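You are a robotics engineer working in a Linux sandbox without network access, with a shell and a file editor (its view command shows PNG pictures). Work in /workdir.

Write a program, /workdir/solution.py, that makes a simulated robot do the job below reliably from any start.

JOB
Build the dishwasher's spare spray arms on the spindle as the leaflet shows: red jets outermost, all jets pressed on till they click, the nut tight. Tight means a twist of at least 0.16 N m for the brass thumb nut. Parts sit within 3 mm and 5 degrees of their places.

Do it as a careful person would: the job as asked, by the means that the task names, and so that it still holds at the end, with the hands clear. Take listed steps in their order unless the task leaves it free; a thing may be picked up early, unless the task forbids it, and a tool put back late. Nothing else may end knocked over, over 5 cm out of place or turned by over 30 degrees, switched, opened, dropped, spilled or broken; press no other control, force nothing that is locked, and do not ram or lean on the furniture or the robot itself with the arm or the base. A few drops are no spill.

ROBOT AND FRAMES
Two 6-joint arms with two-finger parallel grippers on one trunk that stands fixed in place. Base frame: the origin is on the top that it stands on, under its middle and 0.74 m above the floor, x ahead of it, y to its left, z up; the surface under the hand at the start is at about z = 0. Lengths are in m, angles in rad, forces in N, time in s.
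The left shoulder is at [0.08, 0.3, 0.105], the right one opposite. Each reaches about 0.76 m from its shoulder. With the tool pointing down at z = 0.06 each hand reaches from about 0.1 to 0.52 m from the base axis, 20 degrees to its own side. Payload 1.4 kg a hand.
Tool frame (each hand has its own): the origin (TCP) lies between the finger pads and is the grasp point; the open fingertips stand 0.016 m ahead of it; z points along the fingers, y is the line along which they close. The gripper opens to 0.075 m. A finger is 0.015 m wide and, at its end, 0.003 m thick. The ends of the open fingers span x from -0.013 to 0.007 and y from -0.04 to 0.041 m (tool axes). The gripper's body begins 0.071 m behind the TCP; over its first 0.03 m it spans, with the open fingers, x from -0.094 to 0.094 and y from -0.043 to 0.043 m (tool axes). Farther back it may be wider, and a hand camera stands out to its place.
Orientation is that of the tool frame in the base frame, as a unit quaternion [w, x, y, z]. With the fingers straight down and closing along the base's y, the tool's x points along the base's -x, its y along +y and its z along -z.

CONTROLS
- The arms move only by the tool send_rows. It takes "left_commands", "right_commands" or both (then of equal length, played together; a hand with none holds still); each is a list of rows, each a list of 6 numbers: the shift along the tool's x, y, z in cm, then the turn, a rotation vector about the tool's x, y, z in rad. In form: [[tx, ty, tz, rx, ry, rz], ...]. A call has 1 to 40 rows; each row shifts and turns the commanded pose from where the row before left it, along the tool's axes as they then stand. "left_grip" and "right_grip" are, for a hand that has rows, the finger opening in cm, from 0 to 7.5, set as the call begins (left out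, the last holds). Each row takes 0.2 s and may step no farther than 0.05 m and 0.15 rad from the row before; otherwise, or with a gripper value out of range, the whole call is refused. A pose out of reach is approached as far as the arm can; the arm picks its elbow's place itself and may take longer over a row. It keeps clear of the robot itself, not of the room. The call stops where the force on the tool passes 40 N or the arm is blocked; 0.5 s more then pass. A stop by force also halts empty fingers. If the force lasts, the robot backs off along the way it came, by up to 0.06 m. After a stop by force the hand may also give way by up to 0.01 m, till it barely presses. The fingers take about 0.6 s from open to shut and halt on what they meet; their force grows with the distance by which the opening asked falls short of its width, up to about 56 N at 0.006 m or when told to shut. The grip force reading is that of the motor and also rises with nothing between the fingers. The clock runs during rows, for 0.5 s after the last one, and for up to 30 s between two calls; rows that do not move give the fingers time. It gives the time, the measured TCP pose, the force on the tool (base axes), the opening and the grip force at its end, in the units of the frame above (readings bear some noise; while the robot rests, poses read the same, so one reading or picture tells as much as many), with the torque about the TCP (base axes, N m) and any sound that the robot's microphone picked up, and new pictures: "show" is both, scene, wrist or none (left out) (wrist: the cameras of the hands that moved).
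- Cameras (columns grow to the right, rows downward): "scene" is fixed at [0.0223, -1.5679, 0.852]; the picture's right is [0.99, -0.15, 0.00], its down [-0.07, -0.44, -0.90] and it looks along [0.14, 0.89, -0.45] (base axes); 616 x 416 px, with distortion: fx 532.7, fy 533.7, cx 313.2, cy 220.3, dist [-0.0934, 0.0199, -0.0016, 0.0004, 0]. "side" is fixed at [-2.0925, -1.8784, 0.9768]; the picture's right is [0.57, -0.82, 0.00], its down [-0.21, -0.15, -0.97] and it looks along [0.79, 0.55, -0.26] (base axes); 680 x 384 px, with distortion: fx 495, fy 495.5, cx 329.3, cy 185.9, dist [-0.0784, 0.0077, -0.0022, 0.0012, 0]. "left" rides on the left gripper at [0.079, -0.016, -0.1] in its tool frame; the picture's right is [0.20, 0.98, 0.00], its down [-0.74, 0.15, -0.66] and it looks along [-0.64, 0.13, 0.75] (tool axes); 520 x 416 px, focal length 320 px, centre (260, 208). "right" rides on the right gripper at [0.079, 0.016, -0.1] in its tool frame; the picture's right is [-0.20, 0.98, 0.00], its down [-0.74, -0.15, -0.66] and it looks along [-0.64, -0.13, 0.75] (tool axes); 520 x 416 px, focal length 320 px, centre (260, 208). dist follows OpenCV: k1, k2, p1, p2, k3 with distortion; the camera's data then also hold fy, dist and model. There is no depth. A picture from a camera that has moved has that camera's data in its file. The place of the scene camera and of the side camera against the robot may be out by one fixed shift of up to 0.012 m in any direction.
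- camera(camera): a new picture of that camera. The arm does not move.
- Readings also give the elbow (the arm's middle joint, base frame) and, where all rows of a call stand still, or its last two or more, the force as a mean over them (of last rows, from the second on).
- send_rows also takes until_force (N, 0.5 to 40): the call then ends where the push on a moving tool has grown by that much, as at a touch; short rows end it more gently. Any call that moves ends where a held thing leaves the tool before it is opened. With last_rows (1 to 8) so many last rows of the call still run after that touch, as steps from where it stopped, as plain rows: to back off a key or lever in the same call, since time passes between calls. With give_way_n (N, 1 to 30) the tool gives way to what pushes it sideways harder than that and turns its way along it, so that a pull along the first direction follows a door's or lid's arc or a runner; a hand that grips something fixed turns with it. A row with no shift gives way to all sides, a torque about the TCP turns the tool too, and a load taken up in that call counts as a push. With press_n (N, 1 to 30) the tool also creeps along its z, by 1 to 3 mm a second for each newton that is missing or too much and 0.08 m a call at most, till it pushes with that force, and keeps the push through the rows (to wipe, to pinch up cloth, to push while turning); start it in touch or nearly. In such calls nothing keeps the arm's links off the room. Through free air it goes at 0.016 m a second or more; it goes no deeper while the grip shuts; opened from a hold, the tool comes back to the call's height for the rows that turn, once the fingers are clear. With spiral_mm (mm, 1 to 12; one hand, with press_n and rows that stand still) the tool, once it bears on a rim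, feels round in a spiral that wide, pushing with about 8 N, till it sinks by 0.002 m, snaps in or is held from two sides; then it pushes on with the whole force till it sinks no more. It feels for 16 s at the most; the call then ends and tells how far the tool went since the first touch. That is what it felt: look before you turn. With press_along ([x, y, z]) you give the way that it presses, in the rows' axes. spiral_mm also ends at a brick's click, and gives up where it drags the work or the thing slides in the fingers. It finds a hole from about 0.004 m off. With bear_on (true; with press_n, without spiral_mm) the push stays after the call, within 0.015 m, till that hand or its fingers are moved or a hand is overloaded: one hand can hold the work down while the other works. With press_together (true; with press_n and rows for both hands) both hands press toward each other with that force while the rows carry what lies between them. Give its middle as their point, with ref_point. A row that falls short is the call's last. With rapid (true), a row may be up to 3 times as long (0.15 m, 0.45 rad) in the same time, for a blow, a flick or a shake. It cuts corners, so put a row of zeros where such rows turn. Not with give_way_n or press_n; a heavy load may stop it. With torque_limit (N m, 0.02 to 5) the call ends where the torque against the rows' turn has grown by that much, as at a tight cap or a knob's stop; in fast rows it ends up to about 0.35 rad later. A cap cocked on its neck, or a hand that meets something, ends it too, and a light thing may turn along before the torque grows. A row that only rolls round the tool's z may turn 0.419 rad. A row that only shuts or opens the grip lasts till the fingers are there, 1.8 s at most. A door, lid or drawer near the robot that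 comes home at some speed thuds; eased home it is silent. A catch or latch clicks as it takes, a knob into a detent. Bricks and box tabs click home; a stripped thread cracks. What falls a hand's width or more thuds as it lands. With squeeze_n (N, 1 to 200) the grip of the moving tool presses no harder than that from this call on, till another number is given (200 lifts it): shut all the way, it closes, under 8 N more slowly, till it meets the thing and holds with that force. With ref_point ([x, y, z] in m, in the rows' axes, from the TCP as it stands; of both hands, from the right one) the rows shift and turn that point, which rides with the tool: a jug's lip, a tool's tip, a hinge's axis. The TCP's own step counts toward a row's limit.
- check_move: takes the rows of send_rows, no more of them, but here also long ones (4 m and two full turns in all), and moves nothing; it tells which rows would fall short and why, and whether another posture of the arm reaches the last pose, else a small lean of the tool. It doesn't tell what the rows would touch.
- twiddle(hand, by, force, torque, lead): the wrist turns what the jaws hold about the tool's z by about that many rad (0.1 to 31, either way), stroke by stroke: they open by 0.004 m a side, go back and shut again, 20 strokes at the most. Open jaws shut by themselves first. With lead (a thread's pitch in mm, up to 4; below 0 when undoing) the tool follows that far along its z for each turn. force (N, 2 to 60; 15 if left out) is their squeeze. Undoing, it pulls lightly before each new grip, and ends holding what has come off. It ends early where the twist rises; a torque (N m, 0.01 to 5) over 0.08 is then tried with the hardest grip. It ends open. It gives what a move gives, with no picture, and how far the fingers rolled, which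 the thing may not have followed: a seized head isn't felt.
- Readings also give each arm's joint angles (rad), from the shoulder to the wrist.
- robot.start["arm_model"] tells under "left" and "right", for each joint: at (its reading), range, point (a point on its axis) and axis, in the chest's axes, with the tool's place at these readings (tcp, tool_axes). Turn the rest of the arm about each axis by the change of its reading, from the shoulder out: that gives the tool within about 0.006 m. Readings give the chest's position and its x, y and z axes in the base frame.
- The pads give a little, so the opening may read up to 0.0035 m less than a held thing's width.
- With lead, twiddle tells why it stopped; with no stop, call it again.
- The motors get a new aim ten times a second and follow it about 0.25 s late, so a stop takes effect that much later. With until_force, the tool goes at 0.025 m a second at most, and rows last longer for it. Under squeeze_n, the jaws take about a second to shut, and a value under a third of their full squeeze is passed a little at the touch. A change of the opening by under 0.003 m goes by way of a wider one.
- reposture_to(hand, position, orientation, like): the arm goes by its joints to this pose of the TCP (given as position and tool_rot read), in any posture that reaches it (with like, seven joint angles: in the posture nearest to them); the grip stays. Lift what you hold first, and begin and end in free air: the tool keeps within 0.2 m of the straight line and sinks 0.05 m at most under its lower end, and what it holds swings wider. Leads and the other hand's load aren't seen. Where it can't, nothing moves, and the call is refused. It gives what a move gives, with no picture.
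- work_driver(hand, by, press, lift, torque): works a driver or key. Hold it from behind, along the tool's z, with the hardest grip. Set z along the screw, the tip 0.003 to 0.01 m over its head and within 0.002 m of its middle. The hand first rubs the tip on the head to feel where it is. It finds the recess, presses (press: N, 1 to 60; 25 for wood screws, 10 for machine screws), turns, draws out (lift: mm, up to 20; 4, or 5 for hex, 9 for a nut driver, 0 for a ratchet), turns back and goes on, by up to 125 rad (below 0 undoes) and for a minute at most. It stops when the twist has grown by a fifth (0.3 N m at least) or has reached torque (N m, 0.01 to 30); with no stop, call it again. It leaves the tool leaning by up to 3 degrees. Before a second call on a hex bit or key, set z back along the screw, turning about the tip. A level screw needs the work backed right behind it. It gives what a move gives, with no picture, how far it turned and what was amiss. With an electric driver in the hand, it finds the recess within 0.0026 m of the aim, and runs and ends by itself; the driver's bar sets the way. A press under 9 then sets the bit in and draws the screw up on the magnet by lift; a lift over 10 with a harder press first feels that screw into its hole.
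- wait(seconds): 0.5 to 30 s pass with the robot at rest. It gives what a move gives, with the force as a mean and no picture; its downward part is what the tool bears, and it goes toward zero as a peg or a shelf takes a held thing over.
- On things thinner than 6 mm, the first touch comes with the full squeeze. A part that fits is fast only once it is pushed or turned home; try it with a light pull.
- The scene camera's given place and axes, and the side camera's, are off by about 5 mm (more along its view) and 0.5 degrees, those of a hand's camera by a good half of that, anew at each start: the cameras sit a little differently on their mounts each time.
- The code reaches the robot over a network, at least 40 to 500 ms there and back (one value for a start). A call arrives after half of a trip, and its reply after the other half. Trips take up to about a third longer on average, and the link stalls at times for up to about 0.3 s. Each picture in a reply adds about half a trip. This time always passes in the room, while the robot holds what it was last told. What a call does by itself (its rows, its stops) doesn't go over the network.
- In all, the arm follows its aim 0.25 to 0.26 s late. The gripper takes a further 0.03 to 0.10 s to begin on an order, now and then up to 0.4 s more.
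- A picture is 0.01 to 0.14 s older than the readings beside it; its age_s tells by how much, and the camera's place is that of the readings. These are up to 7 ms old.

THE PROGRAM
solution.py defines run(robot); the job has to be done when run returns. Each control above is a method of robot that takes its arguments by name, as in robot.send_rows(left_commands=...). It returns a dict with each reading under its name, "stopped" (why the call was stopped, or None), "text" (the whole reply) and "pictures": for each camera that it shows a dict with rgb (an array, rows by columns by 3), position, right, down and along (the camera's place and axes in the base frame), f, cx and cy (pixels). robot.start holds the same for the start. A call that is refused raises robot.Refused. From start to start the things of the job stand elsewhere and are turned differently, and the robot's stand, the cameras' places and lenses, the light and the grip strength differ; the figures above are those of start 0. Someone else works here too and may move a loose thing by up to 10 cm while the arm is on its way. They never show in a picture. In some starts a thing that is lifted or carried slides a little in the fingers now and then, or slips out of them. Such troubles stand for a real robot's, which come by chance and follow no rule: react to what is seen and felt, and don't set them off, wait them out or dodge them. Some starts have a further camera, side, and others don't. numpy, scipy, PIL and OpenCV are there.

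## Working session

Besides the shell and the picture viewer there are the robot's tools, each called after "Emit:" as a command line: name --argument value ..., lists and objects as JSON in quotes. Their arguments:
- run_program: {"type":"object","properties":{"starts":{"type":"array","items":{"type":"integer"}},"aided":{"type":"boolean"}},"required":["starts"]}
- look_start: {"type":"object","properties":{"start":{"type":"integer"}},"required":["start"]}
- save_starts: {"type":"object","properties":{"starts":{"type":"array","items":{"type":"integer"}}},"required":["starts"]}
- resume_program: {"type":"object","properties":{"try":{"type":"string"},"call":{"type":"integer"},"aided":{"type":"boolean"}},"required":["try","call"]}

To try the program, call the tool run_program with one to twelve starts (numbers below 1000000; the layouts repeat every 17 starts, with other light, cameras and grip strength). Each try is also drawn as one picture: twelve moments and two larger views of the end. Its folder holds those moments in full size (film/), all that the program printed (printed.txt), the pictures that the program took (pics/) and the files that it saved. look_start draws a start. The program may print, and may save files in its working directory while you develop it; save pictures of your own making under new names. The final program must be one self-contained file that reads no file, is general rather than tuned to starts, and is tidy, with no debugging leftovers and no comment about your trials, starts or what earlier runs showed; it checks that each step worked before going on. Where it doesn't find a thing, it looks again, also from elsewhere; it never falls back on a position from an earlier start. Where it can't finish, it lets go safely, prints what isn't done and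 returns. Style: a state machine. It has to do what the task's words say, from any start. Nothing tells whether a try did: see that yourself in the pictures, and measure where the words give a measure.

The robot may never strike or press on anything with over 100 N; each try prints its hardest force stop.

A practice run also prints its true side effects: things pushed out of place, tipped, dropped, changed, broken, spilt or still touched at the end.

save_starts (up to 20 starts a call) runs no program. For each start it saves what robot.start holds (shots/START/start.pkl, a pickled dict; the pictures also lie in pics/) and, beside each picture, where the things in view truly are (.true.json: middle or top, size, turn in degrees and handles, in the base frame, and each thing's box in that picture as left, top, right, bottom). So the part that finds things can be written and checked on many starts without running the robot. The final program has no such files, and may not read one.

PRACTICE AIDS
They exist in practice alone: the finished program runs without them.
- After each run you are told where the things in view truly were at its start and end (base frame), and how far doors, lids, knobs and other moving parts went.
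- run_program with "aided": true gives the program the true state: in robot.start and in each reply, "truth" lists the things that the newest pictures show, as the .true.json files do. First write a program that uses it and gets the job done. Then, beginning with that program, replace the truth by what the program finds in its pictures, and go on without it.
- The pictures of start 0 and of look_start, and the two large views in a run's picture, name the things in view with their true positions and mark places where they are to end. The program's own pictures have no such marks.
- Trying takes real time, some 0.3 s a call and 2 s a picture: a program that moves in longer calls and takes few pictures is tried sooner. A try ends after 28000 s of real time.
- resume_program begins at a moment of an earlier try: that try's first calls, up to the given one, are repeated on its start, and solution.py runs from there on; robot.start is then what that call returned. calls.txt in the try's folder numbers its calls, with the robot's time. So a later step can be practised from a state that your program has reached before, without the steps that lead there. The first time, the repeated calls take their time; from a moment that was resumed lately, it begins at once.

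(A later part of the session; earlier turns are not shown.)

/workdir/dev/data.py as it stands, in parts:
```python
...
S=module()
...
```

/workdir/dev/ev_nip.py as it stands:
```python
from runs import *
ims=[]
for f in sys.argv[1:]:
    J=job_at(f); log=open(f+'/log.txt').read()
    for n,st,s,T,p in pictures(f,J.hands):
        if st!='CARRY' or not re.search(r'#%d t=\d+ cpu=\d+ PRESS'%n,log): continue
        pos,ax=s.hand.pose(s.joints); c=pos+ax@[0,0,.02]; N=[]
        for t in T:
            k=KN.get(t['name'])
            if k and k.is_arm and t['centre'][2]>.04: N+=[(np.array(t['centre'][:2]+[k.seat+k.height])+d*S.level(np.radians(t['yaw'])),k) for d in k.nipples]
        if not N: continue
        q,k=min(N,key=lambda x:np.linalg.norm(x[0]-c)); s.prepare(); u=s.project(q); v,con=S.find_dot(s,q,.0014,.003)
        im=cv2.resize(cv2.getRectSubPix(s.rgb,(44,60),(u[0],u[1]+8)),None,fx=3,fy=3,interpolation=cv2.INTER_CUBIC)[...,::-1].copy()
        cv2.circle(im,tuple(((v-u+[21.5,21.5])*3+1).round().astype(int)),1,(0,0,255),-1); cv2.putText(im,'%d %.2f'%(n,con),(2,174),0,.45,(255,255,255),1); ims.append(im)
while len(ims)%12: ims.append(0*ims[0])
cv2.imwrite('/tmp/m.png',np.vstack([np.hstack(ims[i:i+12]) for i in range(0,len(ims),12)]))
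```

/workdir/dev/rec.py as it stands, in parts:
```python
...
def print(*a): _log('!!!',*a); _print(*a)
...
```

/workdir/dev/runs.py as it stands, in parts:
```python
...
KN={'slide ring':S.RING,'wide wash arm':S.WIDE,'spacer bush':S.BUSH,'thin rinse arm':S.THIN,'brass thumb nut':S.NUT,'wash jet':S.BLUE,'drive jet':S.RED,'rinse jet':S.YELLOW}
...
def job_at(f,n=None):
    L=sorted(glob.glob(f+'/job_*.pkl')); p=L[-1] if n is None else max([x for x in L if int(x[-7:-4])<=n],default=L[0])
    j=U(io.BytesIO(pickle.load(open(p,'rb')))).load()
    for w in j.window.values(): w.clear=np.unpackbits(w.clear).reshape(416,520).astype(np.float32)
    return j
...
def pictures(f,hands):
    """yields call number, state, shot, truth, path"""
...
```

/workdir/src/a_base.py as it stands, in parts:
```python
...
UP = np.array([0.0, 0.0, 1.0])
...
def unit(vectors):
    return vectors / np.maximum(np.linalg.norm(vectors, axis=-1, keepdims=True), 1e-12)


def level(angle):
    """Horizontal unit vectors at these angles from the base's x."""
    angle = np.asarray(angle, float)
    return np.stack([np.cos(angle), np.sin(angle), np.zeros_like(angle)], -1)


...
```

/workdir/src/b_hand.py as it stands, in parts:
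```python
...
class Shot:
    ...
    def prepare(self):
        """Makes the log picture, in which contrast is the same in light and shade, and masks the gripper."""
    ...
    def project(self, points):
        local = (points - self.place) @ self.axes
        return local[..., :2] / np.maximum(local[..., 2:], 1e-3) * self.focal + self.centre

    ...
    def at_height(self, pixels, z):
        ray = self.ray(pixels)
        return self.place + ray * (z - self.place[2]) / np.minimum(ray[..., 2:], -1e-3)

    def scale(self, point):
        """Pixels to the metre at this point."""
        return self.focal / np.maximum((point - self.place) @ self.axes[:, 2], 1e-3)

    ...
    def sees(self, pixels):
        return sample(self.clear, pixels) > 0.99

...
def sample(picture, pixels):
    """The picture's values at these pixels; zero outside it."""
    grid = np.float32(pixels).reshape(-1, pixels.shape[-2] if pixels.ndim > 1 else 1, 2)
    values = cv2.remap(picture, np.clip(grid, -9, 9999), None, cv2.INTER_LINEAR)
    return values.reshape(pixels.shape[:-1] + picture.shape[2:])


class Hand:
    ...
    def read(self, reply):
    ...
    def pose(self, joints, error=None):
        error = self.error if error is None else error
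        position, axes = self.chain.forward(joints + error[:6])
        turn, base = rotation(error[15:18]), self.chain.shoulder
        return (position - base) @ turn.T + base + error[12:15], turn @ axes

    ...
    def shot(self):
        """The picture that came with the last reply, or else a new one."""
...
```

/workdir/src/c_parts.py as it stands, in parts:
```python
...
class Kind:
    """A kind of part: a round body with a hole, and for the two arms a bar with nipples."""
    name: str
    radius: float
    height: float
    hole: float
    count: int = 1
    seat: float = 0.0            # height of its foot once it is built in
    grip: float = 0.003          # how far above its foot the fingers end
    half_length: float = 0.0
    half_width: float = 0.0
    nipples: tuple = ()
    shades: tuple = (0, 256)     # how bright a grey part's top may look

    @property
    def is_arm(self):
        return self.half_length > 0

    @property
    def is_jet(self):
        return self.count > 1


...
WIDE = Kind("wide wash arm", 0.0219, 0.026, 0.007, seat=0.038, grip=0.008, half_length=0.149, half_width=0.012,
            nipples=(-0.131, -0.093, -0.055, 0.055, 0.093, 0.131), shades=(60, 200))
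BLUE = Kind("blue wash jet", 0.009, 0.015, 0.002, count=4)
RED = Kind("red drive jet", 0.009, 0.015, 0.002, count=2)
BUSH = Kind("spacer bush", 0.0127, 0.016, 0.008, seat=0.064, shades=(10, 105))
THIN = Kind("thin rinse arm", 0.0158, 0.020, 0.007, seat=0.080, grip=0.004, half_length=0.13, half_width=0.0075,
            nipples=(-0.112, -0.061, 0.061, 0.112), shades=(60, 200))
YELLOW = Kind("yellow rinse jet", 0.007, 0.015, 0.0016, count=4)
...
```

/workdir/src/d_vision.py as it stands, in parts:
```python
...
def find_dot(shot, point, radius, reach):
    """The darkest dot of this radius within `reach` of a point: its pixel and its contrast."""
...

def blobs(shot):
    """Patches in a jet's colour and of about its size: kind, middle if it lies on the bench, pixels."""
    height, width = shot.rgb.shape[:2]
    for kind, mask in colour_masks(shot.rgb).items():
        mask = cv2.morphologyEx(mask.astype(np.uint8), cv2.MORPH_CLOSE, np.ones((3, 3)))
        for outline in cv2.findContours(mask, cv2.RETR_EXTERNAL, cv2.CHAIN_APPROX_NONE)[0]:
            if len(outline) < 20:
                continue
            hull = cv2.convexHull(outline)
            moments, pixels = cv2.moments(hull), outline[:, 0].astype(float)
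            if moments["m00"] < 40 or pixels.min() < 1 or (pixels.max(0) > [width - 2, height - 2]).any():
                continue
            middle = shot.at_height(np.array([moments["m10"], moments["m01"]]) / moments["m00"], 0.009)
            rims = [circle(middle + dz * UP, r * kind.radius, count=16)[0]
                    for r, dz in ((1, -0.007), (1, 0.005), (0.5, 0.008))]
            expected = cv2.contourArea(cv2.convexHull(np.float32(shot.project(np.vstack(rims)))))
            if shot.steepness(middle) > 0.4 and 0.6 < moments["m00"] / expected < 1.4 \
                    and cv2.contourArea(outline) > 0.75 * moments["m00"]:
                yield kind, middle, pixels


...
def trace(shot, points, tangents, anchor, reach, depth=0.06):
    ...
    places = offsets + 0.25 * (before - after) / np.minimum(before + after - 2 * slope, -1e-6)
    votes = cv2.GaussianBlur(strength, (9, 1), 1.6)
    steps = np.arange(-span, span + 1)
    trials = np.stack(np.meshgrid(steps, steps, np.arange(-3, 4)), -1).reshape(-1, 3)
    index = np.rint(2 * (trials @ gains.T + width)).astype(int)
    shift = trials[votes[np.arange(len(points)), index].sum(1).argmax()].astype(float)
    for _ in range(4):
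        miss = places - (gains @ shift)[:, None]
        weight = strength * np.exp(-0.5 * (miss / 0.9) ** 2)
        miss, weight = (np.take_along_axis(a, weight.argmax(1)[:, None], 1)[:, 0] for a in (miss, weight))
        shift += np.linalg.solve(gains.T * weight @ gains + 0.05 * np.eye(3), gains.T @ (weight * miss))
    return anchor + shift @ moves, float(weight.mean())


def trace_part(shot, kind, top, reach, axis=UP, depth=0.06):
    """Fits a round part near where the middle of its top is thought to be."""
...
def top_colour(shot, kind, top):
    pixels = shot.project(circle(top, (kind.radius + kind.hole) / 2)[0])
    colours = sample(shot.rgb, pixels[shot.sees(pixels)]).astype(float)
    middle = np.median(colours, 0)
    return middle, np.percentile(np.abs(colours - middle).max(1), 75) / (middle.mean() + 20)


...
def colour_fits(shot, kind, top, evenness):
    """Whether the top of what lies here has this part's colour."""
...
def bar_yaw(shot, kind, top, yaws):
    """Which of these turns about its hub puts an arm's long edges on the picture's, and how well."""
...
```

View /tmp/m.png

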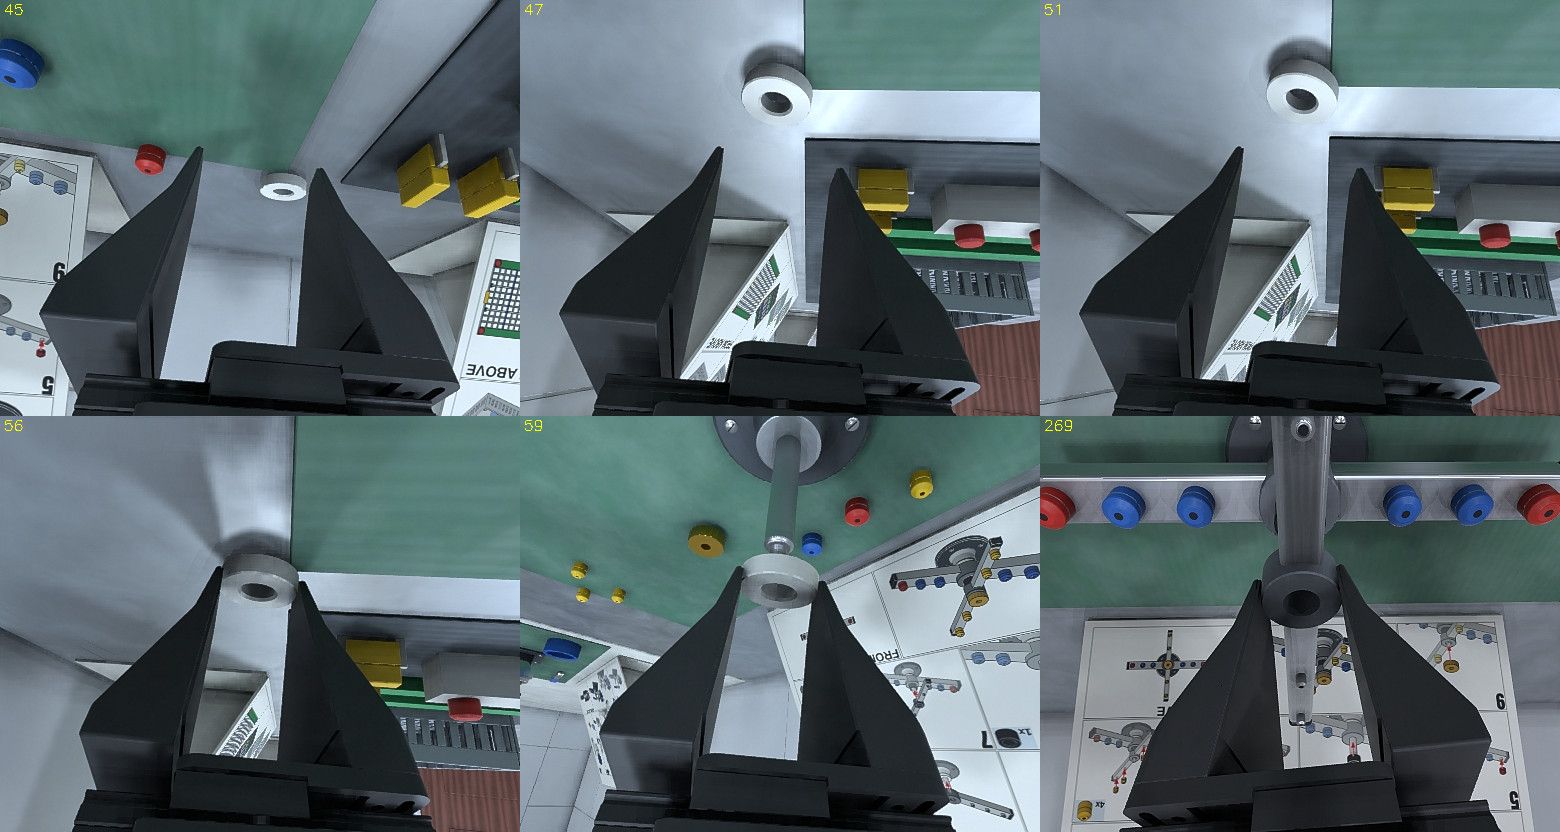

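```bash
cd /workdir && cat > dev/ev_fetch.py <<'E'
"""how the round parts are detected in the close pictures"""
from runs import *
for f in sys.argv[1:]:
    J=job_at(f)
    for n,st,s,T,p in pictures(f,J.hands):
        if st not in('FETCH','PUT_DOWN'): continue
        s.prepare(); pos=s.hand.pose(s.joints)[0]
        for t in T:
            k=KN.get(t['name'])
            if k is None or k.is_jet or np.linalg.norm((t['centre']-pos)[:2])>.03 or t['centre'][2]>.025: continue
            top=np.array(t['centre'])+k.height/2*S.UP; o=[]
            for kk in {k,*((S.RING,S.THIN) if k in(S.RING,S.THIN) else ())}:
                tp=s.at_height(s.project(top),kk.height+.003); fit,q=S.trace_part(s,kk,tp,.003); o.append((kk.name[:5],round(q,2),bool(S.colour_fits(s,kk,fit,.14)),'along %.1f'%(1e3*(fit-tp)@S.unit(tp-s.place))))
            print(f[-2:],n,k.name,t['tilt'],o,'col',S.top_colour(s,k,top)[0],'bar %.2f'%S.bar_yaw(s,k if k.is_arm else S.THIN,top,np.radians(np.arange(180)))[1])
E
python3 dev/ev_fetch.py runs/025_start*
```

```text
t0 47 slide ring 6 [('slide', 0.6, True, 'along 10.9'), ('thin ', 0.49, False, 'along 8.7')] col [216.5 233.5 245.5] bar 0.31
t0 51 slide ring 6 [('slide', 0.56, True, 'along 9.9'), ('thin ', 0.47, False, 'along 7.0')] col [210.5 227.5 239. ] bar 0.31
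t0 91 brass thumb nut 0 [('brass', 0.84, True, 'along 2.4')] col [115.  92.  35.] bar 0.12
t0 102 brass thumb nut 0 [('brass', 0.78, True, 'along 1.7')] col [116.5  93.   36. ] bar 0.18
t0 105 wide wash arm 0 [('wide ', 0.8, True, 'along 0.7')] col [ 89.5  96.  108. ] bar 0.61
t0 246 spacer bush 0 [('space', 0.71, True, 'along 5.3')] col [25. 27. 30.] bar 0.10
t0 263 thin rinse arm 0 [('slide', 0.68, False, 'along -1.0'), ('thin ', 0.77, True, 'along 0.3')] col [ 92.   99.5 111. ] bar 0.81
t0 457 brass thumb nut 0 [('brass', 0.82, True, 'along 1.8')] col [110.  88.  34.] bar 0.13
t4 45 slide ring 0 [('slide', 0.71, True, 'along 3.5'), ('thin ', 0.54, True, 'along 6.1')] col [176.  173.5 157. ] bar 0.40
t4 138 wide wash arm 0 [('wide ', 0.6, True, 'along -2.0')] col [90.  92.  88.5] bar 0.56
t4 279 spacer bush 0 [('space', 0.74, True, 'along 3.0')] col [28. 28. 26.] bar 0.17
t4 296 thin rinse arm 1 [('slide', 0.71, False, 'along -5.2'), ('thin ', 0.64, True, 'along -0.4')] col [85.  87.5 88. ] bar 0.77
t4 311 thin rinse arm 0 [('slide', 0.63, False, 'along -6.1'), ('thin ', 0.64, True, 'along 1.9')] col [81.  83.  82.5] bar 0.75
t4 315 thin rinse arm 0 [('slide', 0.68, False, 'along -4.5'), ('thin ', 0.63, True, 'along -0.6')] col [94.5 97.  94. ] bar 0.75
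t4 469 brass thumb nut 0 [('brass', 0.74, True, 'along 3.4')] col [90.5 68.  21.5] bar 0.23
t9 45 slide ring 0 [('slide', 0.76, True, 'along -2.0'), ('thin ', 0.62, True, 'along 3.5')] col [197.5 194.  189.5] bar 0.18
t9 90 wide wash arm 0 [('wide ', 0.66, True, 'along 5.5')] col [100.  107.5 116. ] bar 0.55
t9 245 spacer bush 0 [('space', 0.74, True, 'along 3.0')] col [32. 34. 36.] bar 0.25
t9 264 thin rinse arm 0 [('slide', 0.7, False, 'along -6.1'), ('thin ', 0.66, True, 'along 0.3')] col [ 94.  101.5 108. ] bar 0.47
```

```bash
cd /workdir && python3 - <<'E'
import re
p='src/c_parts.py'; s=open(p).read()
s=s.replace("    nipples: tuple = ()\n","    nipples: tuple = ()\n    nipple_radius: float = 0.0\n")
s=s.replace("0.093, 0.131), shades","0.093, 0.131), nipple_radius=0.004, shades").replace("0.061, 0.112), shades","0.061, 0.112), nipple_radius=0.0026, shades")
s=s.replace("count=4)","count=4, grip=0.0045)").replace("count=2)","count=2, grip=0.0045)")
open(p,'w').write(s)
p='src/d_vision.py'; s=open(p).read()
s=s.replace('''def blobs(shot):''','''def find_nipple(shot, arm, top):
    """The pixel of a nipple's top, a dark bore in a bright dome on a dark post; None if it isn't seen."""
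    toward = shot.place - top
    rim = arm.nipple_radius * level(np.arctan2(toward[1], toward[0]) + np.array([-0.7, 0, 0.7]))
    probes = np.array([top + 0.1 * rim, top + 0.75 * rim - 0.0007 * UP, top + rim - 0.0045 * UP])
    steps = np.linspace(-0.004, 0.004, 41) * shot.scale(top)
    shifts = np.stack(np.meshgrid(steps, steps), -1).reshape(-1, 2)
    pixels = shot.project(probes)[:, :, None] + shifts
    grey = cv2.GaussianBlur(shot.tones.mean(2), (0, 0), 0.0003 * shot.scale(top))
    bore, dome, post = sample(grey, pixels).mean(1)
    score = np.sqrt(np.maximum(dome - bore, 0) * np.maximum(dome - post, 0)) * shot.sees(pixels[0, 1])
    return (shot.project(top) + shifts[score.argmax()], score.max())


def blobs(shot):''')
s=s.replace('''        weight = strength * np.exp(-0.5 * (miss / 0.9) ** 2)''','''        weight = strength * np.exp(-0.5 * (miss / max(0.9, 0.0006 * scale)) ** 2)''')
open(p,'w').write(s)
p='dev/ev_nip.py'; s=open(p).read()
s=s.replace("S.find_dot(s,q,.0014,.003)","S.find_nipple(s,k,q)"); open(p,'w').write(s)
E
python3 dev/ev_nip.py runs/025_start*; python3 dev/ev_fetch.py runs/025_start* | cut -c1-120
```

```text
t0 47 slide ring 6 [('slide', 0.7, True, 'along 11.2'), ('thin ', 0.63, False, 'along 11.7')] col [216.5 233.5 245.5] ba
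t0 51 slide ring 6 [('slide', 0.65, True, 'along 9.6'), ('thin ', 0.58, False, 'along 7.4')] col [210.5 227.5 239. ] bar
t0 91 brass thumb nut 0 [('brass', 0.88, True, 'along 2.5')] col [115.  92.  35.] bar 0.12
t0 102 brass thumb nut 0 [('brass', 0.86, True, 'along 2.2')] col [116.5  93.   36. ] bar 0.18
t0 105 wide wash arm 0 [('wide ', 0.86, True, 'along 0.8')] col [ 89.5  96.  108. ] bar 0.61
t0 246 spacer bush 0 [('space', 0.81, True, 'along 5.5')] col [25. 27. 30.] bar 0.10
t0 263 thin rinse arm 0 [('slide', 0.74, False, 'along -1.3'), ('thin ', 0.83, True, 'along 0.9')] col [ 92.   99.5 111.
t0 457 brass thumb nut 0 [('brass', 0.87, True, 'along 1.9')] col [110.  88.  34.] bar 0.13
t4 45 slide ring 0 [('slide', 0.79, True, 'along 3.7'), ('thin ', 0.64, True, 'along 6.2')] col [176.  173.5 157. ] bar 
t4 138 wide wash arm 0 [('wide ', 0.65, True, 'along -1.9')] col [90.  92.  88.5] bar 0.56
t4 279 spacer bush 0 [('space', 0.79, True, 'along 3.1')] col [28. 28. 26.] bar 0.17
t4 296 thin rinse arm 1 [('slide', 0.75, False, 'along -5.2'), ('thin ', 0.71, True, 'along -0.4')] col [85.  87.5 88. ]
t4 311 thin rinse arm 0 [('slide', 0.7, False, 'along -6.2'), ('thin ', 0.72, True, 'along 1.7')] col [81.  83.  82.5] b
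t4 315 thin rinse arm 0 [('slide', 0.72, False, 'along -4.3'), ('thin ', 0.7, True, 'along -0.6')] col [94.5 97.  94. ] 
t4 469 brass thumb nut 0 [('brass', 0.8, True, 'along 3.4')] col [90.5 68.  21.5] bar 0.23
t9 45 slide ring 0 [('slide', 0.84, True, 'along -1.9'), ('thin ', 0.71, True, 'along 4.3')] col [197.5 194.  189.5] bar
t9 90 wide wash arm 0 [('wide ', 0.73, True, 'along 5.8')] col [100.  107.5 116. ] bar 0.55
t9 245 spacer bush 0 [('space', 0.8, True, 'along 3.1')] col [32. 34. 36.] bar 0.25
t9 264 thin rinse arm 0 [('slide', 0.74, False, 'along -6.1'), ('thin ', 0.71, True, 'along 0.5')] col [ 94.  101.5 108.
```

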